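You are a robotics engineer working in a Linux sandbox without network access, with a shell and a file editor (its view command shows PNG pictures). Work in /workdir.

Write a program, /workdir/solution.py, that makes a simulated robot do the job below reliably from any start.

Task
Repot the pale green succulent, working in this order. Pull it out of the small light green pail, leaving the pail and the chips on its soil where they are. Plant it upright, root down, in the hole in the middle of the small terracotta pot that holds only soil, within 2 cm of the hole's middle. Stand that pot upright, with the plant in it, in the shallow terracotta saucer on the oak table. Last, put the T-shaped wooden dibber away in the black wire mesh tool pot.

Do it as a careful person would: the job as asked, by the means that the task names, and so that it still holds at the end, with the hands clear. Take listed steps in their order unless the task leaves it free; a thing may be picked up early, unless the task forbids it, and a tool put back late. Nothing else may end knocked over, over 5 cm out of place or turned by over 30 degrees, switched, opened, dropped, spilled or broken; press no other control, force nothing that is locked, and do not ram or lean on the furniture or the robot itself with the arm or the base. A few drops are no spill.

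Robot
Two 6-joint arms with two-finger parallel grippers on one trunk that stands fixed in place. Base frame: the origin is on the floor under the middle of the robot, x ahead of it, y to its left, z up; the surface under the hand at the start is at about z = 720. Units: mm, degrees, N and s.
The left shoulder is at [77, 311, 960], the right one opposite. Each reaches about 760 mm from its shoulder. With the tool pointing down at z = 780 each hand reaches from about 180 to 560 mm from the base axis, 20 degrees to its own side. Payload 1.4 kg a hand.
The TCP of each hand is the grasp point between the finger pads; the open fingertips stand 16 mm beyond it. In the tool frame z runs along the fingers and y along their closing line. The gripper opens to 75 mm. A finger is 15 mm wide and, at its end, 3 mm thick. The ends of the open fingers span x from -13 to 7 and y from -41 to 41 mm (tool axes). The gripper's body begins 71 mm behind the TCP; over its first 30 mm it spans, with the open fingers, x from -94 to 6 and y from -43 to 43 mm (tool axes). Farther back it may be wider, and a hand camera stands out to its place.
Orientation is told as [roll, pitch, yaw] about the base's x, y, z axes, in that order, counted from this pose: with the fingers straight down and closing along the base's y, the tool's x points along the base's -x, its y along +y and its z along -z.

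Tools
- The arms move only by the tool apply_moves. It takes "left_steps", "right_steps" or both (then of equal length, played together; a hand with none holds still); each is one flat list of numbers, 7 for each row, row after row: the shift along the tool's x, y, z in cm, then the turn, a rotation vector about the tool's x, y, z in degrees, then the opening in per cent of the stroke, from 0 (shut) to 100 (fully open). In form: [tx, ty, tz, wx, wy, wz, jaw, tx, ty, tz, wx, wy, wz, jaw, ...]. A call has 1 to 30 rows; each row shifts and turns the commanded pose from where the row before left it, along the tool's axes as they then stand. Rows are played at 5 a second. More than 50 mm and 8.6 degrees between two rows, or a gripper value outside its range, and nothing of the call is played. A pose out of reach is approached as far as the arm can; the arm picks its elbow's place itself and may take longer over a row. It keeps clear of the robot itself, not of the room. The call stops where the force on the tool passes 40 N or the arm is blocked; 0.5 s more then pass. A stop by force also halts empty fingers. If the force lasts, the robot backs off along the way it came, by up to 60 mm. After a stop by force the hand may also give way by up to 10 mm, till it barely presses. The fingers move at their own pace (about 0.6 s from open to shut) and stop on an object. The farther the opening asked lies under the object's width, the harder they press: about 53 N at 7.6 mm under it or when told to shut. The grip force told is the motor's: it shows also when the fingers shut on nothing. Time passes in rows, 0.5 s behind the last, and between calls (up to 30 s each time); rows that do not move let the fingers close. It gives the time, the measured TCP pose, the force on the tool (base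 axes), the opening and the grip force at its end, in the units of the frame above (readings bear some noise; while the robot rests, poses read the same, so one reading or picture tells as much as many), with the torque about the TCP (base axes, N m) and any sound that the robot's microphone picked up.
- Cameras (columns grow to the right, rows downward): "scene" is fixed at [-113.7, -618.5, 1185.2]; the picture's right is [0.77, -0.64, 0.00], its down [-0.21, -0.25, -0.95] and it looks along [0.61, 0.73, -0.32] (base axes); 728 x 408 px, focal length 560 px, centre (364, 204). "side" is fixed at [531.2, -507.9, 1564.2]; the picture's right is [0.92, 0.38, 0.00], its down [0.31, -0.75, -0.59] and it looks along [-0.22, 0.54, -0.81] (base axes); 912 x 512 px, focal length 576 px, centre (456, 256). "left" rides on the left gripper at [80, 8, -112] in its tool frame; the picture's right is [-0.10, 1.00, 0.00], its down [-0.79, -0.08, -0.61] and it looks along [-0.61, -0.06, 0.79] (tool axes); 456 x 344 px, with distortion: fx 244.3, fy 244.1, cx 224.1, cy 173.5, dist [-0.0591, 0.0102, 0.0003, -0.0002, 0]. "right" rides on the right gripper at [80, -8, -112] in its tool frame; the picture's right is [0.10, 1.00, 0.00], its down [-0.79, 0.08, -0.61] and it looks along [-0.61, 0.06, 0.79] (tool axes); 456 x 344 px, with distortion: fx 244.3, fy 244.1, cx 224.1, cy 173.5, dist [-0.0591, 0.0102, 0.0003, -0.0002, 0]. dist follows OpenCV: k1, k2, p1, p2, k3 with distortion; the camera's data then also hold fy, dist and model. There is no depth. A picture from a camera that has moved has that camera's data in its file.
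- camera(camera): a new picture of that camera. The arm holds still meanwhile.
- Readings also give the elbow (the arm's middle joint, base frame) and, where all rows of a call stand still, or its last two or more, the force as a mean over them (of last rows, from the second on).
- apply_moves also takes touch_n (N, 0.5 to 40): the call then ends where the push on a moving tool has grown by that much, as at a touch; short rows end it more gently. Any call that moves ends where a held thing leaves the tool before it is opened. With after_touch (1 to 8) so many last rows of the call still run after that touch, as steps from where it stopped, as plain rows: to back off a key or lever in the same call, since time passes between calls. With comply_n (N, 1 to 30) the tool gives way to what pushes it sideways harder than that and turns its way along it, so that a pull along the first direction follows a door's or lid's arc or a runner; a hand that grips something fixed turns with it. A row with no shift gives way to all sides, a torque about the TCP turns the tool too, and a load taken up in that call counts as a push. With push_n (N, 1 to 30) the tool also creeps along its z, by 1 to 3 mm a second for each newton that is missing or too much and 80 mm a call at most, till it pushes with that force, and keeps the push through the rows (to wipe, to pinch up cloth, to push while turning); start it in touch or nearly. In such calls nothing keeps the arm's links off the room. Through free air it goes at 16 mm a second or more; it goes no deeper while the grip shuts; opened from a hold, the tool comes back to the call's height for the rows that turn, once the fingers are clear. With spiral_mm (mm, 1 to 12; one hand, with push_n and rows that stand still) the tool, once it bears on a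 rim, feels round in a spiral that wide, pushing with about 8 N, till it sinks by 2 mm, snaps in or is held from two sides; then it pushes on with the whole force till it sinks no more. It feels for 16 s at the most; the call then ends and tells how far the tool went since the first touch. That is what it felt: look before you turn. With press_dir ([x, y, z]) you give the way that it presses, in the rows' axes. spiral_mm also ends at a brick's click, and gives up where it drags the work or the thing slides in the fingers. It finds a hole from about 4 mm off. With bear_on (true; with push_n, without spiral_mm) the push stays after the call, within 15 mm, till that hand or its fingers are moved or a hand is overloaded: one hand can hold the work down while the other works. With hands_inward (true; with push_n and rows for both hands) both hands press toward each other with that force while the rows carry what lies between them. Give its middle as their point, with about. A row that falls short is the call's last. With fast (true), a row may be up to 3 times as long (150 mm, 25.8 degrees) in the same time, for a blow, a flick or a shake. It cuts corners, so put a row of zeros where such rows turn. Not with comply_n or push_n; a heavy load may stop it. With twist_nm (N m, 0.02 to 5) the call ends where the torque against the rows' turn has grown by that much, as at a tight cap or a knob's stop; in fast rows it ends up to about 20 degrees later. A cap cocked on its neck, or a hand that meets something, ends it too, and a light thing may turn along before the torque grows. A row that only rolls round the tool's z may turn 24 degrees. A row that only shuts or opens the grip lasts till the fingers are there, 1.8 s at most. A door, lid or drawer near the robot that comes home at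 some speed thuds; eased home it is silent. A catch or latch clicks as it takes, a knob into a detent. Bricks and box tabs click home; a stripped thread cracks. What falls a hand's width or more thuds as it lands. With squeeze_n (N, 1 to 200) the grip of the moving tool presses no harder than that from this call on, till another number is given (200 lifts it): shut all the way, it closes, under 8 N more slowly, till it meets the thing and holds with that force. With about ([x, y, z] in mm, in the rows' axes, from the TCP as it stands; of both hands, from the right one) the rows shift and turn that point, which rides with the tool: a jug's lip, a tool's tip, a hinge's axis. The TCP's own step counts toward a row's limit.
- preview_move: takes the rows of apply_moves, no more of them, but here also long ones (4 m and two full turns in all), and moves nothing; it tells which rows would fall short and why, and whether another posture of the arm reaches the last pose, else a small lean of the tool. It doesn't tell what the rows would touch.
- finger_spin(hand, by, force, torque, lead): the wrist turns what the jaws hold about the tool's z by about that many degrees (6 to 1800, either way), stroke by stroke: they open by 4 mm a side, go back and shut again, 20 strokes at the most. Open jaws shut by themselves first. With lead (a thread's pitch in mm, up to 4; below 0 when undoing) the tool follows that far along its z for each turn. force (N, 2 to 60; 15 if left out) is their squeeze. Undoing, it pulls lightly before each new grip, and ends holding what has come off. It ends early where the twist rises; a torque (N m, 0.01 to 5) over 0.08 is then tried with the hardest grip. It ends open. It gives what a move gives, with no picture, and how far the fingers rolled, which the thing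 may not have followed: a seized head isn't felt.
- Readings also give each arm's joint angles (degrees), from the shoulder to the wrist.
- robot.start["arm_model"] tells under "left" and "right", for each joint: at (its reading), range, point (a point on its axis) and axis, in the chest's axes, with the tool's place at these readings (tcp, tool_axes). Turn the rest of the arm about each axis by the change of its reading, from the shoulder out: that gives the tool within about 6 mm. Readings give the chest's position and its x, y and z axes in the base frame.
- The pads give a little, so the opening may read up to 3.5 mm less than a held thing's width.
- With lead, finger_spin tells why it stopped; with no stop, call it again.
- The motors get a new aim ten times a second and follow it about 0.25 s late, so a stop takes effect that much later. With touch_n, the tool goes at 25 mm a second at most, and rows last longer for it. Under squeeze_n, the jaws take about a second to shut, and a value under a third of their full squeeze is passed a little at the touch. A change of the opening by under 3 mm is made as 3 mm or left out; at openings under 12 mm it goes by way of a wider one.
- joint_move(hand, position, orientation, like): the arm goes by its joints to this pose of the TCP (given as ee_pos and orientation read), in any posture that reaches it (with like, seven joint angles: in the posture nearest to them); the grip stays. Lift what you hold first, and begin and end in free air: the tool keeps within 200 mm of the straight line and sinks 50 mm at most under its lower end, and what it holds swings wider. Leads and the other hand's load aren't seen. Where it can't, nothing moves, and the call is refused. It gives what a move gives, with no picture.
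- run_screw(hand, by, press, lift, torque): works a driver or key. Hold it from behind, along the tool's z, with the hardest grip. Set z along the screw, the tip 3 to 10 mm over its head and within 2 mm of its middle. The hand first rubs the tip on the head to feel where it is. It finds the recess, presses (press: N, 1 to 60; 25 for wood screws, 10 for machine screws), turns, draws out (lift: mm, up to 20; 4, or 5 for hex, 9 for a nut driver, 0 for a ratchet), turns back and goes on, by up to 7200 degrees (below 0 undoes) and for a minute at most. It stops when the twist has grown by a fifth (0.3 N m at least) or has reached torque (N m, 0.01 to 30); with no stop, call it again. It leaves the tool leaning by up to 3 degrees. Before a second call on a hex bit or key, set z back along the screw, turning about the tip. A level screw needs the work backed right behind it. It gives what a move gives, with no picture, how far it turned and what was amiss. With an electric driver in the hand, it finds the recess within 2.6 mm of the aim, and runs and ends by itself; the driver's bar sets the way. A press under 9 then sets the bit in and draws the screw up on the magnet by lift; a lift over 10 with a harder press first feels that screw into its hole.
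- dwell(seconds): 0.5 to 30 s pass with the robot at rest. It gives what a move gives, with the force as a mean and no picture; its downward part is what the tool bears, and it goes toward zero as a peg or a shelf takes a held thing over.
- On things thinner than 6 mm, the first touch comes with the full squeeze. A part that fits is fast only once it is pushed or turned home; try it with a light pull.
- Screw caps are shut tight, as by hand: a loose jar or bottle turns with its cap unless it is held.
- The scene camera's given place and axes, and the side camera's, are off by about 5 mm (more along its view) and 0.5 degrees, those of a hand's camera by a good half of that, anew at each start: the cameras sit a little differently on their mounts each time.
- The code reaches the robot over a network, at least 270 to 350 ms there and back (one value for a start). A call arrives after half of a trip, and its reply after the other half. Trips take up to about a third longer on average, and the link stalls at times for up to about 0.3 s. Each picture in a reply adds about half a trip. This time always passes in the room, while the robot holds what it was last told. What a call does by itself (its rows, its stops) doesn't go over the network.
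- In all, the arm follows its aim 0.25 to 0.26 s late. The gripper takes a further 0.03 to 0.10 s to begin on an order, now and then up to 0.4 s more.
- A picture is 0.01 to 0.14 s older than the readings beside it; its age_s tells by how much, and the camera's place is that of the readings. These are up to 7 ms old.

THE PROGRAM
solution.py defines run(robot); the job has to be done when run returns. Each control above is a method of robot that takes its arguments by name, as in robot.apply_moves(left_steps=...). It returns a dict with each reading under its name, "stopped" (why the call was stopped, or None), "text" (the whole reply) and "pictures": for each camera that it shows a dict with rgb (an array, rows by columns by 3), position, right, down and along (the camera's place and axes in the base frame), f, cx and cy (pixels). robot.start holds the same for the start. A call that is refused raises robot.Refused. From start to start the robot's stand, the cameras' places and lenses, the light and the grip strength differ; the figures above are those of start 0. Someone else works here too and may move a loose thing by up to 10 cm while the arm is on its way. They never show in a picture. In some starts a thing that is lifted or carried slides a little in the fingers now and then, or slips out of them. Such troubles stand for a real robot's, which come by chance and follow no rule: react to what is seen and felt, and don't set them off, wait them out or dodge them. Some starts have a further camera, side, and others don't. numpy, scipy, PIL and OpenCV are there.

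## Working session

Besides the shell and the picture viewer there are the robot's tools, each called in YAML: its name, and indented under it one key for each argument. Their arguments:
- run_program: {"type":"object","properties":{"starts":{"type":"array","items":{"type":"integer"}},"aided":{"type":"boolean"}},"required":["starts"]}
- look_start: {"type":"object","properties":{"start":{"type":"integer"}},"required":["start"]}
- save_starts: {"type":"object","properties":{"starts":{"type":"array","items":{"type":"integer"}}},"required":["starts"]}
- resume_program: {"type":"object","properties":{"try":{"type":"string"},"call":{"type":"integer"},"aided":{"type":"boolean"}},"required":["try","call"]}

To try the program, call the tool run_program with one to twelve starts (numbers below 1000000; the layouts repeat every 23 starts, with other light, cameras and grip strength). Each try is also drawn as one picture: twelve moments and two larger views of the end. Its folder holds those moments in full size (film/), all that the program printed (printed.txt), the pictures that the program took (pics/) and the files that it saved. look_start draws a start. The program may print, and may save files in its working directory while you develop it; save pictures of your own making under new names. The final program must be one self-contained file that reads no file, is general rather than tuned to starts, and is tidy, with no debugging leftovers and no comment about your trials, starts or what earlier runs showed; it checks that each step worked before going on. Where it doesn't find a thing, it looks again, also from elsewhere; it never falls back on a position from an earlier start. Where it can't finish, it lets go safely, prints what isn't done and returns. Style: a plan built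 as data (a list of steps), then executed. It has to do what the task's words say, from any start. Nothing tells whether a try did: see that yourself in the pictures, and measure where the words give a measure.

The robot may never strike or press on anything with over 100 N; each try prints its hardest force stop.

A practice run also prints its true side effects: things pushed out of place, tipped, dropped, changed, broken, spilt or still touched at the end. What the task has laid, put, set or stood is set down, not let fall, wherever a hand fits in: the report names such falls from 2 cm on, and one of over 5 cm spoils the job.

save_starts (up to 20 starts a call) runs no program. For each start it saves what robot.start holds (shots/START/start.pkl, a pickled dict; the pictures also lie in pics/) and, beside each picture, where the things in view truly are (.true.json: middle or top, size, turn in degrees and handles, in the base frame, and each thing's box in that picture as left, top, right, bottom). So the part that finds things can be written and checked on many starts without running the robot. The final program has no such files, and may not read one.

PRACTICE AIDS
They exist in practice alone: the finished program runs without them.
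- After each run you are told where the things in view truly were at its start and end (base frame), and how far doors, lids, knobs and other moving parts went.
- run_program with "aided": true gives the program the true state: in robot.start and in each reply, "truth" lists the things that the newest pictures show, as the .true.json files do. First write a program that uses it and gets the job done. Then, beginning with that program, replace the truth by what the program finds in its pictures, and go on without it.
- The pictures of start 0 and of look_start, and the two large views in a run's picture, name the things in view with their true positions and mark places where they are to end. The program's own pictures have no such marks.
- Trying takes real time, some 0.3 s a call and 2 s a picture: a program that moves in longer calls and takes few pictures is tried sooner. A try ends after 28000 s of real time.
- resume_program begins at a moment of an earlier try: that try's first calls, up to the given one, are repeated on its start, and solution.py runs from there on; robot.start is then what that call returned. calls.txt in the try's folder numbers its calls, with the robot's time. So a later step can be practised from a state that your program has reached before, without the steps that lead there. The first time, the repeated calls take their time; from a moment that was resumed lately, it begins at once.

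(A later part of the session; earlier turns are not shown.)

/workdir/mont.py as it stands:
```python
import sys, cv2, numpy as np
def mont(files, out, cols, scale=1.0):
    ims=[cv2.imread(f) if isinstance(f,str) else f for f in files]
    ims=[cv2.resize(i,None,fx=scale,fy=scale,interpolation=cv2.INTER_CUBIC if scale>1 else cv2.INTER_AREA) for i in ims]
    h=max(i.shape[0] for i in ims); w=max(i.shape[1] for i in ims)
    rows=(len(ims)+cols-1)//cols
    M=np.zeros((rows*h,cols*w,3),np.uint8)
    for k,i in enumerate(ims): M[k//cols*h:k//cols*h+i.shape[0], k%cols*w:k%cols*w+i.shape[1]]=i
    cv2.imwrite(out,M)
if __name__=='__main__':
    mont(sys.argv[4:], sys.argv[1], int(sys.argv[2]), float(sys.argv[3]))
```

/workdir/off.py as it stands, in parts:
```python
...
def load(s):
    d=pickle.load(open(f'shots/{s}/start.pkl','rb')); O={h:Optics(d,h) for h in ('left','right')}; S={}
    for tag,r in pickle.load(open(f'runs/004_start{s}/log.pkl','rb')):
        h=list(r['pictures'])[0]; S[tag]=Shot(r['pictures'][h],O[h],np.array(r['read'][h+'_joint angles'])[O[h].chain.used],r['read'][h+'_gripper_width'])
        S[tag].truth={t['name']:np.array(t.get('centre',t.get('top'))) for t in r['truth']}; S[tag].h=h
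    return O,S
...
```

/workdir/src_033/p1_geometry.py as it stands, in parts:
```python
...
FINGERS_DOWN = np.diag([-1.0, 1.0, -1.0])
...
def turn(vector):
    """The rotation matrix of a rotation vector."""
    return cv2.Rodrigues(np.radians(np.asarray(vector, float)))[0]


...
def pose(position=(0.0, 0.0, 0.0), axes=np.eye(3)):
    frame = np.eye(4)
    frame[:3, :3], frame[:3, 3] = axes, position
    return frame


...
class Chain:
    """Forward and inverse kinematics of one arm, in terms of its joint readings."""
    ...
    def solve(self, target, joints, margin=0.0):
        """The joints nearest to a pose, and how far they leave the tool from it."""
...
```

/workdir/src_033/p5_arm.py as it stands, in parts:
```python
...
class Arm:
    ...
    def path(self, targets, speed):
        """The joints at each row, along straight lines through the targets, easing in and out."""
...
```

```bash
cd /workdir && cat off.py | head -30; cat > jd.py <<'E'
# joint data: python jd.py RUN a b
from off import *
def jdata(run):
    LOG,st=pickle.load(open(f'runs/{run}/log.pkl','rb')); C={h:Chain(st,h) for h in ('right','left')}
    aim={}; q={h:C[h].home for h in C}; out=[]
    for n,tag,name,k,r in LOG:
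        if name=='camera': continue
        h=k.get('hand') or ('left' if 'left_steps' in k else 'right'); c=C[h]
        ax=Rotation.from_euler('xyz',r[h+'_orientation'],degrees=True).as_matrix()
        q1=c.solve(pose(r[h+'_ee_pos'],ax@FINGERS_DOWN),q[h])[0]
        if name=='joint_move':
            aim[h]=pose(k['position'],Rotation.from_euler('xyz',k['orientation'],degrees=True).as_matrix()@FINGERS_DOWN)
        elif name=='apply_moves':
            rows=np.array(k[h+'_steps']).reshape(-1,7); A=[c.solve(aim[h],q[h])[0]]
            for w in rows:
                aim[h]=aim[h]@pose(10*w[:3],turn(w[3:6])); A.append(c.solve(aim[h],A[-1])[0])
            out.append(dict(n=n,tag=tag,h=h,A=np.array(A),q0=q[h],q1=q1,t=r['clock'],stop=r['stopped'],c=c,qr=np.array(r[h+'_joint angles'])[c.used],f=r[h+'_contact_force']))
        q[h]=q1
    return out
if __name__=='__main__':
    np.set_printoptions(precision=2,suppress=True,linewidth=200,floatmode='fixed',sign='+')
    for d in jdata(sys.argv[1]):
        if int(sys.argv[2])<=d['n']<=int(sys.argv[3]):
            print(d['n'],len(d['A'])-1,'dA',d['A'][-1]-d['A'][0],'dq',d['q1']-d['q0'],'lead',d['A'][-1]-d['q1'])
E
python jd.py 033_start15 38 56; python jd.py 033_start3 30 37
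```

```text
# offline harness
import pickle, glob, time, sys
for f in sorted(glob.glob('/workdir/src/p*.py')): exec(compile(open(f).read(),f,'exec'))
np.set_printoptions(precision=1,suppress=True,linewidth=220,formatter={'float':'{:5.1f}'.format})
from mont import mont
def load(s):
    d=pickle.load(open(f'shots/{s}/start.pkl','rb')); O={h:Optics(d,h) for h in ('left','right')}; S={}
    for tag,r in pickle.load(open(f'runs/004_start{s}/log.pkl','rb')):
        h=list(r['pictures'])[0]; S[tag]=Shot(r['pictures'][h],O[h],np.array(r['read'][h+'_joint angles'])[O[h].chain.used],r['read'][h+'_gripper_width'])
        S[tag].truth={t['name']:np.array(t.get('centre',t.get('top'))) for t in r['truth']}; S[tag].h=h
    return O,S
def show(shot,s=1): return cv2.resize(np.ascontiguousarray(np.clip(shot.rgb,0,255).astype(np.uint8)[...,::-1]),None,fx=s,fy=s,interpolation=cv2.INTER_CUBIC)
def dots(im,uv,s,col=(0,255,255),r=1):
    for u in uv: cv2.circle(im,tuple(np.round(((u+.5)*s-.5)*8).astype(int).tolist()),8*r,col,-1,cv2.LINE_AA,3)
def replay(run,cal=12):
    LOG,st=pickle.load(open(f'runs/{run}/log.pkl','rb')); O={h:Optics(st,h) for h in ('right','left')}; S={}; last=st
    for n,tag,name,k,r in LOG:
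        if 'clock' in r and 'left_ee_pos' in r: last=r
        if name=='camera':
            h=k['camera']; x=Shot(r['pictures'][h],O[h],np.array(last[h+'_joint angles'])[O[h].chain.used],last[h+'_gripper_width']); x.h=h; x.tag=tag; x.n=n
            x.T={t['name']:t for t in r.get('truth',[])}; x.truth={t['name']:np.array(t.get('centre',t.get('top'))) for t in r.get('truth',[])}; S[n]=x
    use=list(S.values())[:cal]
    for h in O: calibrate_mount(O[h],[x for x in use if x.h==h])
    for x in S.values(): x.locate(); x.mask_gripper()
    P=calibrate_joints(list(O.values()),use)
    for x in S.values(): x.locate()
    return O,S,np.median(P[np.abs(P[:,2]-720)<6,2])
def crop(x,T,mm,size=500,gamma=.75):
    c=x.project(np.array(T,float)); w=mm*244/np.linalg.norm(T-x.eye); k=size/(2*w); M=np.array([[k,0,size/2-k*c[0]],[0,k,size/2-k*c[1]]])
    im=cv2.warpAffine(show(x),M,(size,size),flags=cv2.INTER_CUBIC)
38 25 dA [+31.14  -6.75 +10.12  -7.76 -15.31 -37.67] dq [+31.10  -8.18  +8.81  -6.36 -15.33 -37.11] lead [+0.10 +0.65 +0.46 -0.80 -0.39 -0.49]
40 4 dA [+0.92 +1.45 +0.94 -2.54 -0.04 +0.00] dq [+0.78 +1.25 +1.66 -3.31 -0.26 -0.28] lead [+0.24 +0.84 -0.26 -0.03 -0.17 -0.20]
42 4 dA [ -0.90  +5.36  -9.43 +10.54  -0.41  -0.03] dq [-0.44 +5.46 -8.81 +9.96 -0.43 -0.08] lead [-0.22 +0.75 -0.88 +0.55 -0.15 -0.16]
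43 4 dA [-0.04 +0.75 +0.30 -1.05 -0.02 -0.04] dq [-0.03 +0.56 -0.25 -0.21 -0.01 -0.03] lead [-0.23 +0.93 -0.34 -0.29 -0.15 -0.17]
44 4 dA [+0.04 -2.89 -1.03 +2.33 +0.61 +0.57] dq [-0.23 -1.41 -0.50 +1.61 +0.02 +0.07] lead [+0.03 -0.54 -0.87 +0.43 +0.43 +0.34]
45 5 dA [+0.39 +2.13 +1.91 -2.17 -0.00 +0.01] dq [+0.25 +0.68 +1.03 -1.41 -0.04 +0.13] lead [+0.17 +0.91 +0.00 -0.33 +0.47 +0.21]
46 4 dA [-0.06 +1.02 -0.15 -0.86 -0.02 -0.06] dq [+0.10 +1.43 -0.00 -0.93 +0.21 +0.00] lead [+0.01 +0.50 -0.14 -0.27 +0.24 +0.16]
47 5 dA [-0.32 -3.07 -1.76 +2.99 -0.04 -0.76] dq [-0.26 -1.65 -1.39 +2.54 +0.12 -0.42] lead [-0.05 -0.93 -0.50 +0.18 +0.08 -0.18]
48 5 dA [+0.38 +2.06 +1.90 -2.14 -0.53 +0.81] dq [+0.26 +0.17 +1.85 -2.12 -0.13 +0.42] lead [+0.07 +0.97 -0.46 +0.16 -0.32 +0.21]
49 4 dA [-0.08 +0.99 -0.47 -0.52 -0.03 -0.07] dq [-0.04 +1.29 -0.19 -0.10 -0.07 +0.05] lead [+0.04 +0.67 -0.74 -0.26 -0.28 +0.08]
50 5 dA [-0.04 -3.11 -1.35 +2.55 +0.03 -0.74] dq [-0.01 -1.60 -1.49 +2.00 +0.07 -0.28] lead [+0.01 -0.84 -0.59 +0.30 -0.32 -0.38]
51 5 dA [-0.03 +2.12 +1.82 -1.90 -0.04 +0.81] dq [+0.01 +0.81 +0.65 -0.96 -0.15 +0.10] lead [-0.03 +0.47 +0.58 -0.64 -0.20 +0.34]
52 4 dA [-0.08 +0.81 +0.02 -0.83 -0.03 -0.08] dq [-0.13 +0.47 +0.57 -1.24 -0.11 -0.03] lead [+0.02 +0.81 +0.04 -0.24 -0.12 +0.29]
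53 3 dA [-0.00 +0.40 +0.38 -0.78 -0.00 -0.00] dq [+0.01 +0.53 +0.16 -0.59 +0.00 +0.01] lead [+0.01 +0.68 +0.26 -0.43 -0.12 +0.29]
54 3 dA [-0.00 +0.41 +0.37 -0.78 -0.00 -0.00] dq [+0.01 +0.22 +0.41 -1.12 -0.00 +0.01] lead [+0.00 +0.87 +0.23 -0.09 -0.12 +0.28]
55 3 dA [-0.00 +0.42 +0.36 -0.78 -0.00 -0.00] dq [+0.04 +0.03 +0.33 -1.06 +0.01 +0.04] lead [-0.04 +1.26 +0.25 +0.19 -0.13 +0.24]
56 3 dA [-0.00 +0.43 +0.34 -0.77 -0.00 -0.00] dq [-0.01 +0.20 +0.25 -1.15 -0.01 -0.01] lead [-0.02 +1.50 +0.34 +0.57 -0.11 +0.24]
30 10 dA [ +5.46 -17.12 +39.19 -36.45 +16.26  +8.41] dq [ +5.08 -14.74 +38.37 -35.77 +15.71  +8.39] lead [+0.16 -1.35 +0.82 -0.58 +0.25 +0.08]
32 6 dA [+0.42 +0.01 +2.86 -2.86 +0.13 +0.37] dq [+0.26 -0.29 +2.58 -2.74 +0.07 +0.13] lead [+0.32 -1.06 +1.10 -0.70 +0.30 +0.33]
33 7 dA [+0.11 +0.94 +1.77 -2.68 +0.03 +0.10] dq [+0.12 +0.05 +1.76 -2.59 -0.02 +0.09] lead [+0.30 -0.18 +1.12 -0.79 +0.36 +0.34]
34 6 dA [-0.03 -2.12 -3.57 +5.30 +0.01 +0.00] dq [+0.09 -1.28 -2.02 +3.94 +0.00 +0.34] lead [+0.18 -1.02 -0.43 +0.57 +0.37 -0.00]
35 6 dA [-0.52 +2.83 +1.95 -2.75 +0.01 -0.70] dq [-0.27 +1.21 +1.01 -1.89 +0.10 -0.44] lead [-0.08 +0.60 +0.51 -0.28 +0.27 -0.27]
36 6 dA [+0.20 +1.19 +0.53 -1.67 +0.06 +0.20] dq [+0.17 +0.84 +1.00 -2.02 +0.09 +0.11] lead [-0.05 +0.95 +0.04 +0.07 +0.24 -0.18]
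37 3 dA [+0.05 -1.03 +0.07 -0.13 -0.22 +0.11] dq [+0.02 -0.04 +0.48 -0.78 -0.12 -0.07] lead [-0.02 -0.04 -0.37 +0.72 +0.13 +0.00]
```

```bash
cd /workdir && cat > t40.py <<'E'
from jd import *
np.set_printoptions(precision=2,suppress=True,linewidth=200,floatmode='fixed',sign='+')
D=jdata('033_start3'); p=None
for d in D:
    if 30<=d['n']<=40: print(d['n'],d['tag'][-8:],'q1-qr',d['q1']-d['qr'],'qr',d['qr'])
# relax / grip calls: how do joints move when the aim doesn't?
rows=[]
for run in sorted(glob.glob('runs/033_*')):
    for d in jdata(os.path.basename(run)):
        if d['tag'].endswith('relax'): rows.append((run[-7:],d['n'],d['tag'][:10],d['A'][0]-d['q0'],d['A'][-1]-d['q1'],d['q1']-d['q0']))
for r in rows:
    if r[2].startswith('pull'): print(*r[:3],'lead0',r[3][1:4],'lead1',r[4][1:4],'dq',r[5][1:4])
E
sed -i '1a import os' t40.py; python t40.py
```

```text
30 vel:move q1-qr [-0.04 -0.05 -0.03 +0.05 +0.01 +0.06] qr [ +13.70  +47.40  +74.90  +40.00 +105.60  +36.10]
32 plant:_g q1-qr [+0.02 -0.04 +0.05 +0.01 +0.08 -0.02] qr [ +13.90  +47.10  +77.40  +37.30 +105.60  +36.30]
33 plant:_g q1-qr [+0.05 +0.01 +0.01 +0.01 +0.06 -0.02] qr [ +14.00  +47.10  +79.20  +34.70 +105.60  +36.40]
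34 plant:_g q1-qr [+0.04 +0.03 -0.01 -0.04 +0.06 -0.08] qr [ +14.10  +45.80  +77.20  +38.70 +105.60  +36.80]
35 plant:_g q1-qr [+0.06 -0.05 +0.10 -0.04 -0.03 -0.02] qr [ +13.80  +47.10  +78.10  +36.80 +105.80  +36.30]
36 plant:_g q1-qr [+0.03 -0.01 -0.00 +0.04 +0.06 +0.09] qr [ +14.00  +47.90  +79.20  +34.70 +105.80  +36.30]
37 nt:relax q1-qr [+0.05 -0.05 +0.08 +0.05 +0.04 +0.02] qr [ +14.00  +47.90  +79.60  +33.90 +105.70  +36.30]
38 ant:grip q1-qr [-0.02 -0.04 +0.05 -0.09 -0.06 -0.03] qr [ +14.10  +47.90  +79.60  +33.80 +106.30  +36.40]
39 ant:grip q1-qr [-0.02 -0.04 +0.05 -0.09 -0.06 -0.03] qr [ +14.10  +47.90  +79.60  +33.80 +106.30  +36.40]
40 nt:shift q1-qr [+0.07 -0.08 +0.07 -0.02 +0.02 -0.01] qr [ +13.90  +44.60  +76.40  +40.30 +106.30  +36.40]
_start0 34 pull_plant lead0 [+0.51 +0.72 -0.88] lead1 [+0.12 -0.26 +0.02] dq [-0.16 +0.12 +0.02]
start12 34 pull_plant lead0 [+0.68 +0.51 -0.56] lead1 [+0.22 -0.43 +0.33] dq [-0.09 +0.15 -0.20]
start13 34 pull_plant lead0 [+0.68 +0.38 -0.57] lead1 [-0.01 -0.24 +0.38] dq [-0.05 +0.07 -0.23]
start14 34 pull_plant lead0 [+0.76 +0.26 -0.42] lead1 [+0.09 -0.15 -0.03] dq [-0.06 +0.02 +0.02]
start15 34 pull_plant lead0 [+0.68 +0.20 -0.32] lead1 [+0.05 -0.21 +0.09] dq [-0.08 +0.05 +0.09]
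start16 34 pull_plant lead0 [+0.70 +0.11 -0.06] lead1 [+0.09 -0.05 +0.02] dq [-0.06 +0.00 +0.06]
start17 34 pull_plant lead0 [+0.60 +0.65 -0.70] lead1 [+0.00 -0.06 +0.05] dq [-0.07 +0.15 -0.20]
_start3 37 pull_plant lead0 [+0.95 +0.04 +0.07] lead1 [-0.04 -0.37 +0.72] dq [-0.04 +0.48 -0.78]
_start6 34 pull_plant lead0 [+0.82 +0.06 -0.41] lead1 [+0.00 +0.03 -0.12] dq [+0.01 -0.09 +0.02]
_start9 34 pull_plant lead0 [+0.47 +0.88 -0.93] lead1 [-0.00 -0.05 +0.05] dq [-0.04 +0.12 -0.21]
```

```bash
cd /workdir && cat t36.py; for s in 0 3 6 9 12 13 14 16 17; do echo "== $s"; grep -E "plant:(_g|lower|shift|relax)|glide|root" runs/033_start$s/dev.txt | grep -v pull_ | sed -n '2,40p' | grep -v take_ | sed -e 's/ apply l t[0-9]*//; s/plant://; s/array//g; s/  */ /g' | cut -c1-60 | head -32 | paste -sd'|' | cut -c1-1500; done
```

```text
from cache import *
runs=sorted(os.path.basename(d) for a in sys.argv[1:] for d in glob.glob('runs/%s*'%a))
R=[]
for run in runs:
    O,S,t=get(run); LOG,st=pickle.load(open(f'runs/{run}/log.pkl','rb'))
    pa=[x for x in S.values() if x.tag=='pull_plant:home_in:shoot']; PO=[x for x in S.values() if x.tag=='plant:home_in:shoot']; po=PO[:2]
    if len(po)<2: continue
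    F={v:[(x,find_vessel(x,v,t)) for x in S.values() if 'survey' in x.tag] for v in (PAIL,POT,SAUCER,MESH_POT)}
    t=np.median([f[2] for v in F for x,f in F[v] if f is not None]); cnt=[sum(f is not None for x,f in F[v]) for v in F]
    pr={v:pose(np.median([f for x,f in F[v] if f is not None],0)) for v in F}
    p0=PAIL.find(pa[0],t,pr[PAIL]); ros=find_rosette(pa[0],p0[:3,3],LEAF_HEIGHT); pail=pose(fit_vessel(pa[-1],PAIL,PAIL.find(pa[-1],t,p0)[:3,3])[0]-1.2*UP)
    g=[r for n,tag,name,k,r in LOG if tag=='pull_plant:grip'][-1]; o=O['left']
    j=o.chain.solve(pose(g['left_ee_pos'],Rotation.from_euler('xyz',g['left_orientation'],degrees=True).as_matrix()@FINGERS_DOWN),pa[-1].joints)[0]
    lp=inverse(o.tool_at(j))@pail@ros@pose([-.5,.7,ROOT_IN_PAIL-1])
    for x in PO:
        for box in HELD_PLANT.boxes: x.mask_held(carry(lp,list(itertools.product(*box))))
    new=sight_root(po,lp); x=po[1]
    T=x.T['pale green succulent']; H=x.T['small terracotta pot']['centre']
    root=np.array(T['centre'])+4.0*heading(T['yaw']-120)-25*UP
    A=(x.tool@lp)[:3,:3].T; true=A@(root-[H[0],H[1],720])
    own=find_vessel(x,POT,t,pr[POT]); snap=POT.find(x,t,pr[POT])[:3,3]
    if new is None: print(run,'no root'); continue
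    off=(inverse(lp)@new)[:3,3]; r=(x.tool@new)[:3,3]; e=[A@(r-own)-true,A@(r-snap)-true]; R.append(np.r_[e[0],e[1],off[:2]])
    print(run,cnt,'off',off[:2],'own',e[0],'snap',e[1],'tilt',T['tilt'],'tries',len(PO)//2)
    if run=='032_start12':
        for k in (2,4,6):
            new=sight_root(PO[k:k+2],new); print('   ',turn_of((PO[k].tool@new)[:3,:3]@(x.tool@lp)[:3,:3].T),PO[k].T['pale green succulent']['tilt'])
R=np.array(R); print(R.mean(0),R.std(0))
== 0
 root (([ 1.6, -4.5, -0.5]), ([-0. , -2.4, -0. ]))| glide to [400.7 -0.7 830.6]|42 _g [401.6 -2.1 837. ] w20.5 f[-4 2 0]|43 _g [401.6 -1.1 833.9] w20.5 f[-1 -1 2]|44 _g [400.3 -2.3 844.5] w20.5 f[ 0 0 -3]|45 _g [401. 0.5 836.6] w20.5 f[-1 0 1]|46 _g [400.9 -0.1 830.8] w20.5 f[0 0 2]|47 lower [401.3 -0. 826.7] w20.5 f[0 0 3]|48 lower [401.8 -0.7 826.3] w20.5 f[0 1 4]|49 lower [402.9 -1.2 825.9] w20.1 f[-1 -1 6]|50 shift [405.1 -2.1 838.4] w20.1 f[ 0 0 -2]| root (([-3.7, -2. , 1.2]), ([0. , 5.4, 0. ]))| glide to [402.8 3.1 829.8]|55 _g [403. 3.2 837. ] w20.1 f[ 4 -4 -1]|56 _g [402.3 3.6 833.3] w20.1 f[ 2 -2 0]|57 _g [402. 2.2 844.5] w20.1 f[ 0 -1 -3]|58 _g [402.7 5.3 835.2] w20.1 f[-1 0 1]|59 _g [401.9 5.2 827.8] w20.1 f[-2 1 0]|60 _g [404. 2. 845.7] w20.1 f[ 1 0 -2]|61 _g [402.7 3.8 835.9] w20.1 f[1 0 2]|62 _g [402.5 3.4 829. ] w20.1 f[ 2 -1 2]|63 lower [402.2 3.7 825.8] w20.1 f[0 0 3]|64 lower [402.3 4.2 821.7] w20.1 f[-1 0 2]|65 lower [401.9 4.6 817.2] w20.1 f[1 0 2]|66 lower [401.3 3.7 814.4] w20.1 f[0 0 2]|67 lower [401.1 3.6 811.2] w20.1 f[0 0 2]|68 lower [400.6 3.1 809.3] w20.1 f[-2 0 3]|69 lower [401. 2.6 808. ] w20.1 f[0 0 5]|70 relax [401.3 2.7 808.9] w20.1 f[ 0 -2 -2]|73 shift [402.3 1.2 836. ] w44.5 f[ 3 -2 -2]| glide to [395. -0.4 780.7]| glide to [358.4 -53. 780.7]
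== 3
 root (([-2.4, 0.5, 0.8]), ([-0. , 3.6, -0. ]))| glide to [395. -2.3 830.1]|45 _g [394.2 -1.3 836.8] w22.3 f[ 4 -3 0]|46 _g [396.5 -3.8 837.6] w22.3 f[ 0 -1 1]|47 _g [395.3 -2.2 841.9] w22.3 f[ 2 -2 -2]|48 _g [395.2 -3.6 834.6] w22.3 f[1 0 2]|49 _g [394.2 -1.7 829.5] w22.3 f[0 0 1]|50 lower [393. -1.1 824.7] w22.3 f[0 1 2]|51 lower [392.7 -1. 821. ] w22.3 f[2 0 1]|52 lower [393. -0.9 818.1] w22.3 f[-3 3 2]|53 lower [393.7 -1.3 812.9] w22.3 f[0 1 2]|54 lower [394.6 -0.9 810.6] w22.3 f[ 0 -1 2]|55 lower [394.9 -1.5 807.3] w22.3 f[-1 1 2] SOUND heard: sna|56 lower [395.2 -1.9 806.8] w22.3 f[0 0 2]|57 relax [395.6 -1.9 807.3] w22.3 f[-2 1 0]|60 shift [398.8 -3.5 831.5] w44.4 f[-2 2 -2]| glide to [399.1 -0.9 779.8]| glide to [ 477.3 -160.5 744.1]
== 6
 root (([ 0., 0., -0.]), ([ 0., -0., -0.]))| glide to [397.1 -2.2 830. ]|42 _g [396.2 -1.7 835.1] w21.8 f[0 0 2]|43 _g [396.5 -2.1 829.7] w21.8 f[0 0 1]|44 lower [397.2 -2.3 825.8] w21.8 f[ 3 -2 2]|45 lower [397.1 -2.2 821.9] w21.8 f[1 0 2]|46 lower [397.3 -2.7 818.4] w21.8 f[1 0 1]|47 lower [397.7 -2.7 813.9] w21.8 f[0 1 2]|48 lower [397.5 -2.6 809.4] w21.8 f[ 0 -1 2]|49 lower [397.2 -2.4 806. ] w21.8 f[0 0 3]|50 lower [396.7 -2.2 805.2] w21.8 f[ 2 -1 4] SOUND heard: sn|51 lower [399.1 -4. 805.1] w21.6 f[-2 2 8]|52 relax [399. -3.3 805.6] w21.6 f[-4 3 0]|55 shift [400.1 -3.5 829.6] w43.7 f[-2 1 -2]| glide to [398.2 -1.2 780.6]| glide to [ 480.3 -160.7 744.9]
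== 9
 root (([ 0.4, -0.5, -0.1]), ([ 0. , -0.6, -0. ]))| glide to [396.2 -2.4 832.1]|42 _g [392.2 1.3 833.2] w22.0 f[-5 5 0]|43 _g [395.9 -2.5 831.6] w22.0 f[-4 3 0]|44 lower [396.3 -2.8 830.6] w22.0 f[0 1 1]|45 lower [397.3 -3.7 828. ] w22.0 f[ 1 -1 3]|46 lower [398.6 -5.1 827.4] w22.0 f[ 1 -1 4]|47 shift [400. -6. 839.4] w22.0 f[-1 0 -3]| root (([-2.1, -0. , 0.6]), ([-0., 3., 0.]))| glide to [396.2 -1.5 831.6]|52 _g [394.6 -1.3 837.9] w22.0 f[ 4 -3 -2]|53 _g [397.5 -2.9 838.4] w22.0 f[1 0 0]|54 _g [396.8 -1.5 844. ] w22.0 f[ 1 -1 -2]|55 _g [394.7 -0.6 836.5] w22.0 f[-3 3 0]|56 _g [394.8 -0.2 830.2] w22.0 f[-2 2 0]|57 _g [397.2 -1.6 844. ] w22.0 f[ 0 -2 -2]|58 _g [395.5 -0. 835.4] w22.0 f[0 0 2]|59 _g [395.6 -0.9 831.5] w22.0 f[-1 2 2]|60 lower [397.1 -1.9 829.2] w22.0 f[0 1 1]|61 lower [396.5 -2.4 823.9] w22.0 f[ 0 -1 2]|62 lower [396.5 -2. 820.8] w22.0 f[0 0 2]|63 lower [396.2 -1.7 816.2] w22.0 f[ 3 -3 1]|64 lower [396.6 -1.4 812.3] w22.0 f[0 0 2]|65 lower [395.5 -0.8 808.7] w22.0 f[-1 0 3]|66 lower [395.3 -0.5 807.3] w22.0 f[-2 2 4] SOUND heard: sna|67 lower [395.8 -0.9 807.2] w22.0 f[0 0 6]|68 relax [395.4 -1.5 808. ] w22.0 f[-1 1 1]|71 shift [398.9 -2.4 833. ] w44.0 f[ 2 0 -2]| glide to [397.7 -3.8 779.6]| glide to [ 476.5 -162. 744. ]
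== 12
 root (([-1.7, 1. , 0.5]), ([-0. , 2.4, 0. ]))| glide to [346.1 -55.8 831.4]|42 _g [345.4 -55.2 836.2] w22.4 f[ 6 -6 0]|43 _g [346.6 -57.7 836.2] w22.4 f[ 2 -1 1]|44 _g [347.4 -56.1 843.9] w22.4 f[ 1 0 -2]|45 _g [345.8 -55.3 838.2] w22.4 f[ 0 -1 2]|46 _g [345. -55.4 831.6] w22.4 f[0 0 1]|47 lower [345.9 -56.2 826.9] w22.4 f[0 0 2]|48 lower [345.7 -56.4 822.7] w22.4 f[0 0 2]|49 lower [345.3 -55.9 818. ] w22.4 f[1 1 1]|50 lower [345.3 -56. 814.7] w22.4 f[0 0 2]|51 lower [345.7 -56. 810.1] w22.4 f[0 0 2]|52 lower [346. -56.1 807.6] w22.4 f[-1 1 3]|53 lower [346.3 -56.4 806.7] w22.4 f[ 2 -1 5] SOUND heard: s|54 lower [346.7 -56.6 806.4] w22.0 f[0 1 7]|55 relax [347.5 -55.9 807. ] w22.0 f[-2 3 1]|58 shift [347.2 -56. 829.2] w44.1 f[ 0 0 -2]| glide to [345.9 -50.6 780.7]| glide to [ 423.8 -208.6 745. ]
== 13
 root (([ 2.2, -1. , -0.5]), ([ 0., -3., -0.]))| glide to [348.3 -4.5 832.8]|42 _g [347.6 -3.8 838.3] w22.0 f[-4 4 0]|43 _g [347.8 -3.5 833.5] w22.0 f[-2 2 1]|44 lower [349.4 -5.8 830.7] w22.0 f[-1 1 2]|45 lower [349.8 -5.3 827.9] w22.0 f[-4 4 2]|46 lower [349.3 -5.2 824. ] w22.0 f[-2 1 2]|47 lower [349.7 -6.5 820.3] w22.0 f[0 1 2]|48 lower [349.9 -6.3 816.9] w22.0 f[-2 0 2]|49 lower [350. -5.8 811.1] w22.0 f[-1 0 2]|50 lower [349.2 -4.7 808. ] w22.0 f[1 0 3]|51 lower [349.3 -4.2 807.3] w22.0 f[-1 0 4] SOUND heard: sna|52 relax [349. -4.7 807.9] w22.0 f[-1 2 -1]|55 shift [349. -4.7 833.9] w44.0 f[ 2 0 -3]| glide to [345.2 0.3 780.9]| glide to [ 428.6 -160.2 745.2]
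== 14
 root (([-0.8, 0.5, 0.2]), ([-0. , 1.2, -0. ]))| glide to [344.2 -53.2 832. ]|42 _g [344.3 -54. 837.5] w22.3 f[ 4 -3 -1]|43 _g [343.8 -53.6 834.8] w22.3 f[ 2 -2 0]|44 _g [344. -53.4 844.1] w22.3 f[ 0 0 -2]|45 _g [344. -52.5 835.9] w22.3 f[-1 2 1]|46 _g [343.4 -52.2 831.8] w22.3 f[-1 2 1]|47 lower [343.9 -53.2 828.1] w22.3 f[1 0 2]|48 lower [343.9 -53.2 824.6] w22.3 f[0 1 2]|49 lower [344.1 -53.6 820.1] w22.3 f[1 0 1]|50 lower [344.6 -53.2 816.2] w22.3 f[ 0 -1 2]|51 lower [344.6 -53. 812.1] w22.3 f[0 0 1]|52 lower [345. -51.7 809. ] w22.3 f[0 0 2]|53 lower [345. -51.8 806.8] w22.3 f[0 0 3] SOUND heard: snap|54 lower [345.2 -52.3 806.4] w22.3 f[1 0 5]|55 relax [345.5 -52.5 806.8] w22.3 f[-2 3 2]|58 shift [344.7 -51.7 828.3] w44.2 f[ 1 2 -3]| glide to [346.9 -51.6 780.5]| glide to [ 425.5 -210.2 744.8]
== 16
 root (([ 0.4, -1. , -0.1]), ([ 0. , -0.6, -0. ]))| glide to [345.6 -51.3 834.2]|42 _g [344.7 -50.4 839.3] w21.9 f[ 0 -1 2]|43 _g [346. -51.5 833.9] w21.9 f[0 0 2]|44 lower [346. -51.2 830.5] w21.9 f[0 0 1]|45 lower [346.1 -51.4 826.8] w21.9 f[0 0 2]|46 lower [345.9 -51.6 822.7] w21.9 f[ 0 -1 2]|47 lower [345.9 -51.7 817.4] w21.9 f[ 0 -2 2]|48 lower [345.7 -51.4 814.9] w21.9 f[0 1 1]|49 lower [346.5 -51.5 810.7] w21.9 f[0 1 2]|50 lower [346.4 -51.6 809.6] w21.9 f[0 0 3] SOUND heard: sna|51 lower [347.1 -52.7 809.4] w21.9 f[0 0 7]|52 relax [346.5 -53.4 810.4] w21.8 f[ 2 -1 2]|55 shift [346.7 -52.2 832.7] w43.9 f[ 0 -1 -3]| glide to [344.1 -50.1 781.6]| glide to [ 426.4 -210.1 745.9]
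== 17
 root (([ 1.7, 0.5, -0.5]), ([ 0. , -2.4, 0. ]))| glide to [344.8 -5.4 834.8]|42 _g [344. -4.1 839.9] w21.9 f[-3 4 -1]|43 _g [343.6 -3.4 834.9] w21.9 f[-1 -1 0]|44 _g [344.5 -4.9 847.8] w21.9 f[ 1 -2 -2]|45 _g [344.4 -6. 841.9] w21.9 f[0 0 1]|46 _g [344.5 -5.6 834.7] w21.9 f[0 0 3]|47 lower [343.9 -4.8 830.3] w21.9 f[0 0 2]|48 lower [344.2 -5.5 827.2] w21.9 f[1 0 2]|49 lower [344.3 -4.9 823.3] w21.9 f[0 0 2]|50 lower [344.8 -4.5 818.7] w21.9 f[ 2 -2 1]|51 lower [344.4 -5.2 814.8] w21.9 f[ 1 -1 1]|52 lower [345. -4.8 811.5] w21.9 f[ 0 -1 2]|53 lower [344.7 -4.9 809.1] w21.9 f[0 1 4] SOUND heard: snap|54 lower [344.9 -5. 809. ] w21.9 f[ 2 -2 5]|55 relax [345.4 -4.4 809.4] w21.9 f[0 0 0]|58 shift [343.1 -2.3 830.8] w43.9 f[ 0 1 -3]| glide to [346.4 -4.1 781.3]| glide to [ 426.6 -160. 745.6]
```

```bash
cd /workdir && ls runs/033_start3; cat > t41.py <<'E'
import pickle,sys,numpy as np
LOG,st=pickle.load(open('runs/%s/log.pkl'%sys.argv[1],'rb'))
seen={}
for n,tag,name,k,r in LOG:
    for t in r.get('truth') or []:
        if any(w in t['name'] for w in ('bark','chip','pail','tuft','moss')):
            v=(t.get('centre'),t.get('yaw'),t.get('tilt'))
            if seen.get(t['name'])!=v: seen[t['name']]=v; print(n,tag,t['name'],v,t.get('size'))
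for n,tag,name,k,r in LOG:
    if 'heard' in r.get('text',''): print(n,{a:b for a,b in r.items() if a in('heard','sound','sounds')},list(r.keys())); print(r['text'][-300:]); break
E
python t41.py 033_start3; tail -5 runs/033_start3/printed.txt; ls runs/033_start3/film
```

```text
calls.txt
dev.txt
film
film.png
log.pkl
pics
printed.txt
solution.py
1 survey:anchor green pail ([550.0, 200.0, 752.0], -90.0, 0) [76.0, 76.0, 64.0]
4 survey:move coir tuft ([565.0, 224.0, 771.0], 173.0, 0) [12.0, 10.0, 5.0]
16 survey:move bark chip ([678.0, 176.0, 799.0], 155.0, 0) [22.0, 8.0, 3.0]
21 survey:shoot bark chip ([563.0, 172.0, 771.0], -125.0, 0) [6.0, 6.0, 4.0]
22 survey:move bark chip ([678.0, 176.0, 799.0], 155.0, 0) [22.0, 8.0, 3.0]
23 survey:shoot bark chip ([523.0, 199.0, 771.0], -101.0, 0) [19.0, 4.0, 5.0]
23 survey:shoot bark chip ([678.0, 176.0, 799.0], 155.0, 0) [22.0, 8.0, 3.0]
24 survey:move bark chip ([523.0, 199.0, 771.0], -101.0, 0) [19.0, 4.0, 5.0]
24 survey:move bark chip ([678.0, 176.0, 799.0], 155.0, 0) [22.0, 8.0, 3.0]
25 survey:shoot bark chip ([563.0, 172.0, 771.0], -125.0, 0) [6.0, 6.0, 4.0]
25 survey:shoot bark chip ([576.0, 186.0, 771.0], -121.0, 0) [15.0, 4.0, 5.0]
26 survey:move bark chip ([563.0, 172.0, 771.0], -125.0, 0) [6.0, 6.0, 4.0]
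26 survey:move bark chip ([576.0, 186.0, 771.0], -121.0, 0) [15.0, 4.0, 5.0]
26 survey:move bark chip ([678.0, 176.0, 799.0], 155.0, 0) [22.0, 8.0, 3.0]
27 survey:shoot bark chip ([523.0, 199.0, 771.0], -101.0, 0) [19.0, 4.0, 5.0]
27 survey:shoot bark chip ([553.0, 229.0, 771.0], -143.0, 0) [11.0, 5.0, 4.0]
27 survey:shoot bark chip ([576.0, 186.0, 771.0], -121.0, 0) [15.0, 4.0, 5.0]
28 pull_plant:home_in:travel:move bark chip ([523.0, 199.0, 771.0], -101.0, 0) [19.0, 4.0, 5.0]
28 pull_plant:home_in:travel:move bark chip ([553.0, 229.0, 771.0], -143.0, 0) [11.0, 5.0, 4.0]
28 pull_plant:home_in:travel:move bark chip ([576.0, 186.0, 771.0], -121.0, 0) [15.0, 4.0, 5.0]
29 pull_plant:home_in:shoot bark chip ([523.0, 199.0, 771.0], -101.0, 0) [19.0, 4.0, 5.0]
29 pull_plant:home_in:shoot bark chip ([530.0, 223.0, 771.0], -106.0, 0) [10.0, 3.0, 4.0]
29 pull_plant:home_in:shoot bark chip ([553.0, 229.0, 771.0], -143.0, 0) [11.0, 5.0, 4.0]
29 pull_plant:home_in:shoot pale wood chip ([573.0, 222.0, 772.0], 138.0, 0) [6.0, 3.0, 7.0]
29 pull_plant:home_in:shoot bark chip ([564.0, 179.0, 771.0], -57.0, 0) [9.0, 5.0, 4.0]
30 pull_plant:home_in:travel:move bark chip ([523.0, 199.0, 771.0], -101.0, 0) [19.0, 4.0, 5.0]
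30 pull_plant:home_in:travel:move bark chip ([530.0, 223.0, 771.0], -106.0, 0) [10.0, 3.0, 4.0]
30 pull_plant:home_in:travel:move bark chip ([553.0, 229.0, 771.0], -143.0, 0) [11.0, 5.0, 4.0]
30 pull_plant:home_in:travel:move bark chip ([564.0, 179.0, 771.0], -57.0, 0) [9.0, 5.0, 4.0]
30 pull_plant:home_in:travel:move bark chip ([563.0, 172.0, 771.0], -125.0, 0) [6.0, 6.0, 4.0]
30 pull_plant:home_in:travel:move bark chip ([576.0, 186.0, 771.0], -121.0, 0) [15.0, 4.0, 5.0]
31 pull_plant:home_in:shoot bark chip ([523.0, 199.0, 771.0], -101.0, 0) [19.0, 4.0, 5.0]
31 pull_plant:home_in:shoot bark chip ([553.0, 229.0, 771.0], -143.0, 0) [11.0, 5.0, 4.0]
31 pull_plant:home_in:shoot bark chip ([563.0, 172.0, 771.0], -125.0, 0) [6.0, 6.0, 4.0]
31 pull_plant:home_in:shoot bark chip ([576.0, 186.0, 771.0], -121.0, 0) [15.0, 4.0, 5.0]
32 pull_plant:_g bark chip ([523.0, 199.0, 771.0], -101.0, 0) [19.0, 4.0, 5.0]
32 pull_plant:_g bark chip ([553.0, 229.0, 771.0], -143.0, 0) [11.0, 5.0, 4.0]
32 pull_plant:_g bark chip ([563.0, 172.0, 771.0], -125.0, 0) [6.0, 6.0, 4.0]
32 pull_plant:_g bark chip ([576.0, 186.0, 771.0], -121.0, 0) [15.0, 4.0, 5.0]
33 pull_plant:_g bark chip ([523.0, 199.0, 771.0], -101.0, 0) [19.0, 4.0, 5.0]
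33 pull_plant:_g bark chip ([553.0, 229.0, 771.0], -143.0, 0) [11.0, 5.0, 4.0]
33 pull_plant:_g bark chip ([563.0, 172.0, 771.0], -125.0, 0) [6.0, 6.0, 4.0]
33 pull_plant:_g bark chip ([576.0, 186.0, 771.0], -121.0, 0) [15.0, 4.0, 5.0]
34 pull_plant:_g bark chip ([523.0, 199.0, 771.0], -101.0, 0) [19.0, 4.0, 5.0]
34 pull_plant:_g bark chip ([553.0, 229.0, 771.0], -143.0, 0) [11.0, 5.0, 4.0]
34 pull_plant:_g bark chip ([563.0, 172.0, 771.0], -125.0, 0) [6.0, 6.0, 4.0]
34 pull_plant:_g bark chip ([576.0, 186.0, 771.0], -121.0, 0) [15.0, 4.0, 5.0]
35 pull_plant:_g bark chip ([523.0, 199.0, 771.0], -101.0, 0) [19.0, 4.0, 5.0]
35 pull_plant:_g bark chip ([553.0, 229.0, 771.0], -143.0, 0) [11.0, 5.0, 4.0]
35 pull_plant:_g bark chip ([563.0, 172.0, 771.0], -125.0, 0) [6.0, 6.0, 4.0]
35 pull_plant:_g bark chip ([576.0, 186.0, 771.0], -121.0, 0) [15.0, 4.0, 5.0]
36 pull_plant:_g bark chip ([523.0, 199.0, 771.0], -98.0, 0) [19.0, 4.0, 5.0]
36 pull_plant:_g bark chip ([553.0, 229.0, 771.0], -143.0, 0) [11.0, 5.0, 4.0]
36 pull_plant:_g bark chip ([563.0, 172.0, 771.0], -126.0, 0) [6.0, 6.0, 4.0]
36 pull_plant:_g bark chip ([576.0, 187.0, 771.0], -123.0, 0) [15.0, 4.0, 5.0]
37 pull_plant:relax bark chip ([523.0, 199.0, 771.0], -98.0, 0) [19.0, 4.0, 5.0]
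37 pull_plant:relax bark chip ([553.0, 229.0, 771.0], -143.0, 0) [11.0, 5.0, 4.0]
37 pull_plant:relax bark chip ([563.0, 172.0, 771.0], -126.0, 0) [6.0, 6.0, 4.0]
37 pull_plant:relax bark chip ([576.0, 187.0, 771.0], -123.0, 0) [15.0, 4.0, 5.0]
38 pull_plant:grip green pail ([548.0, 199.0, 752.0], -89.0, 0) [76.0, 76.0, 64.0]
38 pull_plant:grip bark chip ([520.0, 199.0, 771.0], -96.0, 0) [19.0, 4.0, 5.0]
38 pull_plant:grip bark chip ([551.0, 229.0, 771.0], -139.0, 0) [11.0, 5.0, 4.0]
38 pull_plant:grip coir tuft ([563.0, 224.0, 771.0], 174.0, 0) [12.0, 10.0, 5.0]
38 pull_plant:grip bark chip ([561.0, 171.0, 771.0], -125.0, 0) [6.0, 6.0, 4.0]
38 pull_plant:grip bark chip ([574.0, 187.0, 771.0], -121.0, 0) [15.0, 4.0, 5.0]
39 pull_plant:grip bark chip ([520.0, 199.0, 771.0], -96.0, 0) [19.0, 4.0, 5.0]
39 pull_plant:grip bark chip ([551.0, 229.0, 771.0], -139.0, 0) [11.0, 5.0, 4.0]
39 pull_plant:grip bark chip ([561.0, 171.0, 771.0], -125.0, 0) [6.0, 6.0, 4.0]
39 pull_plant:grip bark chip ([574.0, 187.0, 771.0], -121.0, 0) [15.0, 4.0, 5.0]
40 pull_plant:shift green pail ([547.0, 200.0, 752.0], -89.0, 0) [76.0, 76.0, 64.0]
40 pull_plant:shift bark chip ([520.0, 199.0, 771.0], -96.0, 0) [19.0, 4.0, 5.0]
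40 pull_plant:shift bark chip ([551.0, 229.0, 771.0], -135.0, 4) [11.0, 5.0, 4.0]
40 pull_plant:shift coir tuft ([562.0, 224.0, 771.0], 174.0, 0) [12.0, 10.0, 5.0]
40 pull_plant:shift bark chip ([561.0, 171.0, 771.0], -125.0, 0) [6.0, 6.0, 4.0]
40 pull_plant:shift bark chip ([574.0, 187.0, 771.0], -121.0, 0) [15.0, 4.0, 5.0]
41 plant:home_in:travel:move bark chip ([520.0, 199.0, 771.0], -96.0, 0) [19.0, 4.0, 5.0]
41 plant:home_in:travel:move bark chip ([561.0, 171.0, 771.0], -125.0, 0) [6.0, 6.0, 4.0]
41 plant:home_in:travel:move bark chip ([574.0, 187.0, 771.0], -121.0, 0) [15.0, 4.0, 5.0]
41 plant:home_in:travel:move bark chip ([551.0, 229.0, 771.0], -135.0, 3) [11.0, 5.0, 4.0]
42 plant:home_in:shoot bark chip ([678.0, 176.0, 799.0], 155.0, 0) [22.0, 8.0, 3.0]
38 {'heard': 'pop'} ['stopped', 'text', 'clock', 'left_ee_pos', 'left_orientation', 'left_contact_force', 'left_mean force', 'left_moment', 'left_gripper_width', 'left_finger_force', 'left_joint angles', 'left_elbow', 'right_ee_pos', 'right_orientation', 'right_contact_force', 'right_mean force', 'right_moment', 'right_gripper_width', 'right_finger_force', 'right_joint angles', 'right_elbow', "left joints allow a turn about the tool's z of", 'chest position', 'chest axes', 'heard', 'truth', 'pictures']
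 75.1
right_finger_force: 0.1
right_joint angles: [-7.7, -1.6, 0.0, 101.4, 80.5, 90.0, 0.1]
right_elbow: [72.1, -302.0, 1224.1]
left joints allow a turn about the tool's z of: [160.0, -80.0]
chest position: [0.1, -0.1, 960.0]
chest axes: [[1.0, 0.0, 0.0], [0.0, 1.0, 0.0], [0.0, 0.0, 1.0]]
heard: pop
The job is done.
00_0s.png
01_14s.png
02_30s.png
03_43s.png
04_90s.png
05_103s.png
06_127s.png
07_144s.png
08_175s.png
09_200s.png
10_237s.png
11_262s.png
```

```bash
cd /workdir && cat > t41.py <<'E'
import pickle,sys,numpy as np
for run in sys.argv[1:]:
    LOG,st=pickle.load(open('runs/%s/log.pkl'%run,'rb'))
    tr=[]
    for n,tag,name,k,r in LOG:
        for t in r.get('truth') or []:
            if any(w in t['name'] for w in ('bark','chip','green pail','tuft')) and t['centre'][2]<790:
                key=(t['name'][:5],tuple(t['size'])); v=(*[int(c) for c in t['centre']],int(t['yaw']),t['tilt'])
                e=[x for x in tr if x[0]==key and np.linalg.norm(np.subtract(x[1][-1][1][:2],v[:2]))<14]
                if not e: tr.append((key,[(n,v)]))
                elif e[0][1][-1][1]!=v: e[0][1].append((n,v))
    print(run)
    for k,h in tr:
        if len(h)>1: print('  ',k[0],h[0][1],'->',[x[0] for x in h[1:]],h[-1][1])
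E
python t41.py 033_start3 033_start0 033_start15 033_start6 033_start9 033_start17; head -c 600 runs/033_start3/calls.txt; python - <<'E'
import pickle
LOG,st=pickle.load(open('/workdir/runs/033_start3/log.pkl','rb'))
print([(n,list(r['pictures'])) for n,tag,name,k,r in LOG[28:42]])
E
```

```text
033_start3
   green (550, 200, 752, -90, 0) -> [38, 40] (547, 200, 752, -89, 0)
   coir  (565, 224, 771, 173, 0) -> [38, 40] (562, 224, 771, 174, 0)
   bark  (563, 172, 771, -125, 0) -> [36, 38] (561, 171, 771, -125, 0)
   bark  (523, 199, 771, -101, 0) -> [36, 38] (520, 199, 771, -96, 0)
   bark  (576, 186, 771, -121, 0) -> [36, 38] (574, 187, 771, -121, 0)
   bark  (553, 229, 771, -143, 0) -> [38, 40, 41] (551, 229, 771, -135, 3)
033_start0
   green (550, 200, 752, -90, 0) -> [35] (548, 199, 752, -89, 0)
   coir  (565, 224, 771, 173, 0) -> [35, 37] (563, 223, 771, 177, 0)
   bark  (523, 199, 771, -101, 0) -> [35, 37] (521, 199, 771, -96, 0)
   bark  (576, 186, 771, -121, 0) -> [35] (574, 186, 771, -121, 0)
   bark  (553, 229, 771, -143, 0) -> [35, 37] (551, 229, 771, -128, 0)
   bark  (563, 172, 771, -125, 0) -> [35] (561, 171, 771, -126, 0)
033_start15
   green (500, 200, 752, -90, 0) -> [35] (499, 199, 752, -88, 0)
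   coir  (515, 224, 771, 173, 0) -> [35] (514, 223, 771, 176, 0)
   bark  (473, 199, 771, -101, 0) -> [35] (472, 197, 771, -97, 0)
   bark  (513, 172, 771, -125, 0) -> [35] (512, 170, 771, -126, 0)
   bark  (514, 179, 771, -57, 0) -> [119] (514, 178, 771, -58, 0)
   bark  (526, 186, 771, -121, 0) -> [35, 36] (525, 187, 771, -120, 0)
   bark  (503, 228, 771, -143, 0) -> [35, 37] (501, 228, 771, -131, 0)
   bark  (480, 223, 771, -106, 0) -> [171, 172, 179, 180] (477, 218, 771, -91, 30)
   bark  (495, 227, 771, -60, 0) -> [171] (493, 226, 771, -62, 0)
033_start6
   green (550, 200, 752, -90, 0) -> [35, 36] (548, 199, 752, -91, 0)
   coir  (565, 224, 771, 173, 0) -> [35, 37] (563, 223, 771, 175, 0)
   bark  (523, 199, 771, -101, 0) -> [35] (521, 199, 771, -95, 0)
   bark  (563, 172, 771, -125, 0) -> [35, 37] (560, 171, 771, -127, 0)
   bark  (576, 186, 771, -121, 0) -> [35, 37] (573, 186, 771, -122, 0)
   bark  (553, 229, 771, -143, 0) -> [35, 37, 38] (550, 228, 771, -134, 6)
033_start9
   green (550, 200, 752, -90, 0) -> [35] (548, 199, 752, -89, 0)
   coir  (565, 224, 771, 173, 0) -> [35] (563, 224, 771, 174, 0)
   bark  (523, 199, 771, -101, 0) -> [33, 35] (521, 199, 771, -96, 0)
   bark  (576, 186, 771, -121, 0) -> [33, 35] (575, 187, 771, -121, 0)
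   bark  (563, 172, 771, -125, 0) -> [33, 35] (562, 171, 771, -125, 0)
   bark  (553, 228, 771, -143, 0) -> [35, 36, 38] (551, 229, 771, -133, 1)
   bark  (530, 223, 771, -106, 0) -> [33, 35, 36, 37, 38] (527, 220, 770, -101, 27)
033_start17
   green (500, 200, 752, -90, 0) -> [35] (497, 200, 752, -88, 0)
   coir  (515, 224, 771, 173, 0) -> [35] (512, 224, 771, 174, 0)
   bark  (473, 199, 771, -101, 0) -> [33, 35] (470, 199, 771, -93, 0)
   bark  (513, 172, 771, -125, 0) -> [33, 35] (510, 172, 771, -125, 0)
   bark  (526, 186, 771, -121, 0) -> [33, 35] (523, 187, 771, -121, 0)
   bark  (503, 228, 771, -143, 0) -> [33, 34, 35, 37, 38, 102] (499, 229, 771, -163, 0)
1 1.0 s joint_move
2 3.9 s apply_moves
3 4.3 s camera
4 7.0 s apply_moves
5 7.3 s camera
6 10.2 s apply_moves
7 10.6 s camera
8 13.7 s apply_moves
9 14.0 s camera
10 18.6 s apply_moves
11 18.9 s camera
12 24.9 s apply_moves
13 25.2 s camera
14 29.2 s apply_moves
15 30.2 s joint_move
16 33.0 s apply_moves
17 33.3 s camera
18 36.4 s apply_moves
19 36.8 s camera
20 39.9 s apply_moves
21 40.2 s camera
22 43.1 s apply_moves
23 43.5 s camera
24 47.0 s apply_moves
25 47.3 s camera
26 50.2 s apply_moves
27 50.6 s camera
28 83.4 s apply_moves
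29 83.8 s camera
30 87.0 s apply_moves
31 87.3 s camera
32 8[(29, ['left']), (30, []), (31, ['left']), (32, []), (33, []), (34, []), (35, []), (36, []), (37, []), (38, []), (39, []), (40, []), (41, []), (42, ['left'])]
```

```bash
cd /workdir && cat e18.py | head -60; cat exp_head.py | head -30; tail -3 runs/033_start3/calls.txt
```

```text
def trials(self):
    arm=self.left; robot=arm.robot
    rng=np.random.default_rng(int(abs(robot.start['left_ee_pos'][0]*1000+robot.start['right_ee_pos'][2]*77)))
    def tr(n):
        for l in LOG[::-1]:
            for t in l[4].get('truth') or []:
                if t['name']==n and l[4].get('pictures'): return np.array([*t['centre'],t['tilt'],t['yaw']])
    for i in range(8):
        fwd,h,daz,lean=rng.uniform(-1,9),rng.uniform(58,65),rng.uniform(-8,8),(25,18)[i%2]
        arm.jaw=46
        pail, shot = self.home_in(arm, PAIL, lambda place: arm.within_reach(arm.facing(place[:3, 3] + 140 * UP - 10 * arm.outward(place[:3, 3]), 7, 30)))
        ros=find_rosette(shot,pail[:3,3],63); az=bearing(ros[:,0])
        if not 0<az<50: say('RES az',az); return
        stem=ros@pose(axes=turn(UP*daz))
        def grasp(place): return place @ stem @ pose([fwd, 0, h], tool_axes(0, lean)) @ pose([-FINGER_FRONT, 0, -FINGERTIP])
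        way=10*heading(az+daz)-26*UP
        pail, shot = self.home_in(arm, PAIL, lambda place: moved(grasp(place), -way))
        pail = pose(fit_vessel(shot, PAIL, pail[:3, 3])[0] - 1.2 * UP)
        p0,q0=tr('pale green succulent'),tr('green pail')
        rel=lambda: carry(inverse(pail@stem)@arm.tool,[FINGER_FRONT,0,FINGERTIP])
        arm.move(grasp(pail),speed=15); a=rel()
        try:
            arm.relax(); b=rel()
            arm.set_jaw(0,10)
        except Trouble as t: say('RES stop')
        try:
            c=rel(); w=arm.opening; G=arm.tool
            arm.shift(14*UP,speed=20); arm.shoot(); p1=tr('pale green succulent'); w1=arm.opening
            say('RES az%.0f%+.0f l%d'%(az,daz,lean),'err',a-[fwd,0,h],'AT',b,'close',c-b,'w %.1f %.1f'%(w,w1),'dp',(p1-p0).astype(int),'pail',(tr('green pail')-q0)[:2].astype(int))
            arm.move(moved(G,1*UP),speed=15); arm.relax()
        except Trouble as t: say('RES fail',az,fwd,h,a,t)
        arm.set_jaw(46); arm.shift(25*UP,speed=40)
PLAN[1:]=[('trials',trials)]
SURVEY={'right':[((330,-200,1000),10,0,0),((330,-60,1000),15,0,0),((400,-200,980),0,0,0),((400,-100,960),0,-40,75),((400,-130,960),20,40,75),((390,-150,940),-10,-60,75)],
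 'left':[((330,330,1000),10,0,0),((340,150,1000),10,0,0),((340,0,1000),10,0,0),((380,0,930),0,30,75),((360,40,940),15,-10,75),((420,170,950),10,-45,75)]}
def run(robot):
    robot=Spy(robot)
    try: body(robot)
    finally: pickle.dump((LOG,robot.start),open('log.pkl','wb'))
def body(robot):
    A={h:Arm(robot,h) for h in ('right','left')}; L,R=A['left'],A['right']; shots=[]
    for h,a in A.items():
        for i,(p,lean,roll,jaw) in enumerate(SURVEY[h]):
            T=a.facing(np.array(p,float),lean,roll); a.jaw=jaw
            if i==0: a.jump(T); a.set_jaw(jaw)
            else: a.move(T)
            shots.append(a.shoot()); say(h,i,(a.tool-T)[:3,3])
        calibrate_mount(a.optics,[x for x in shots if x.optics is a.optics])
        if a is R: a.move(a.facing(np.array([280,-330,1000.])))
    for x in shots: x.locate(); x.mask_gripper()
    P=calibrate_joints([R.optics,L.optics],shots); table=np.median(P[np.abs(P[:,2]-720)<6,2]); say('table',table,R.optics.errors,L.optics.errors)
    def tr(n): t=robot.truth.get(n); return t and (t['centre'],t['tilt'],t['yaw'])
    pail=find_vessel(shots[-1],PAIL,table)[0]; say('pail',pail,tr('green pail'))
113 256.9 s apply_moves
114 257.2 s camera
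115 262.1 s apply_moves
```

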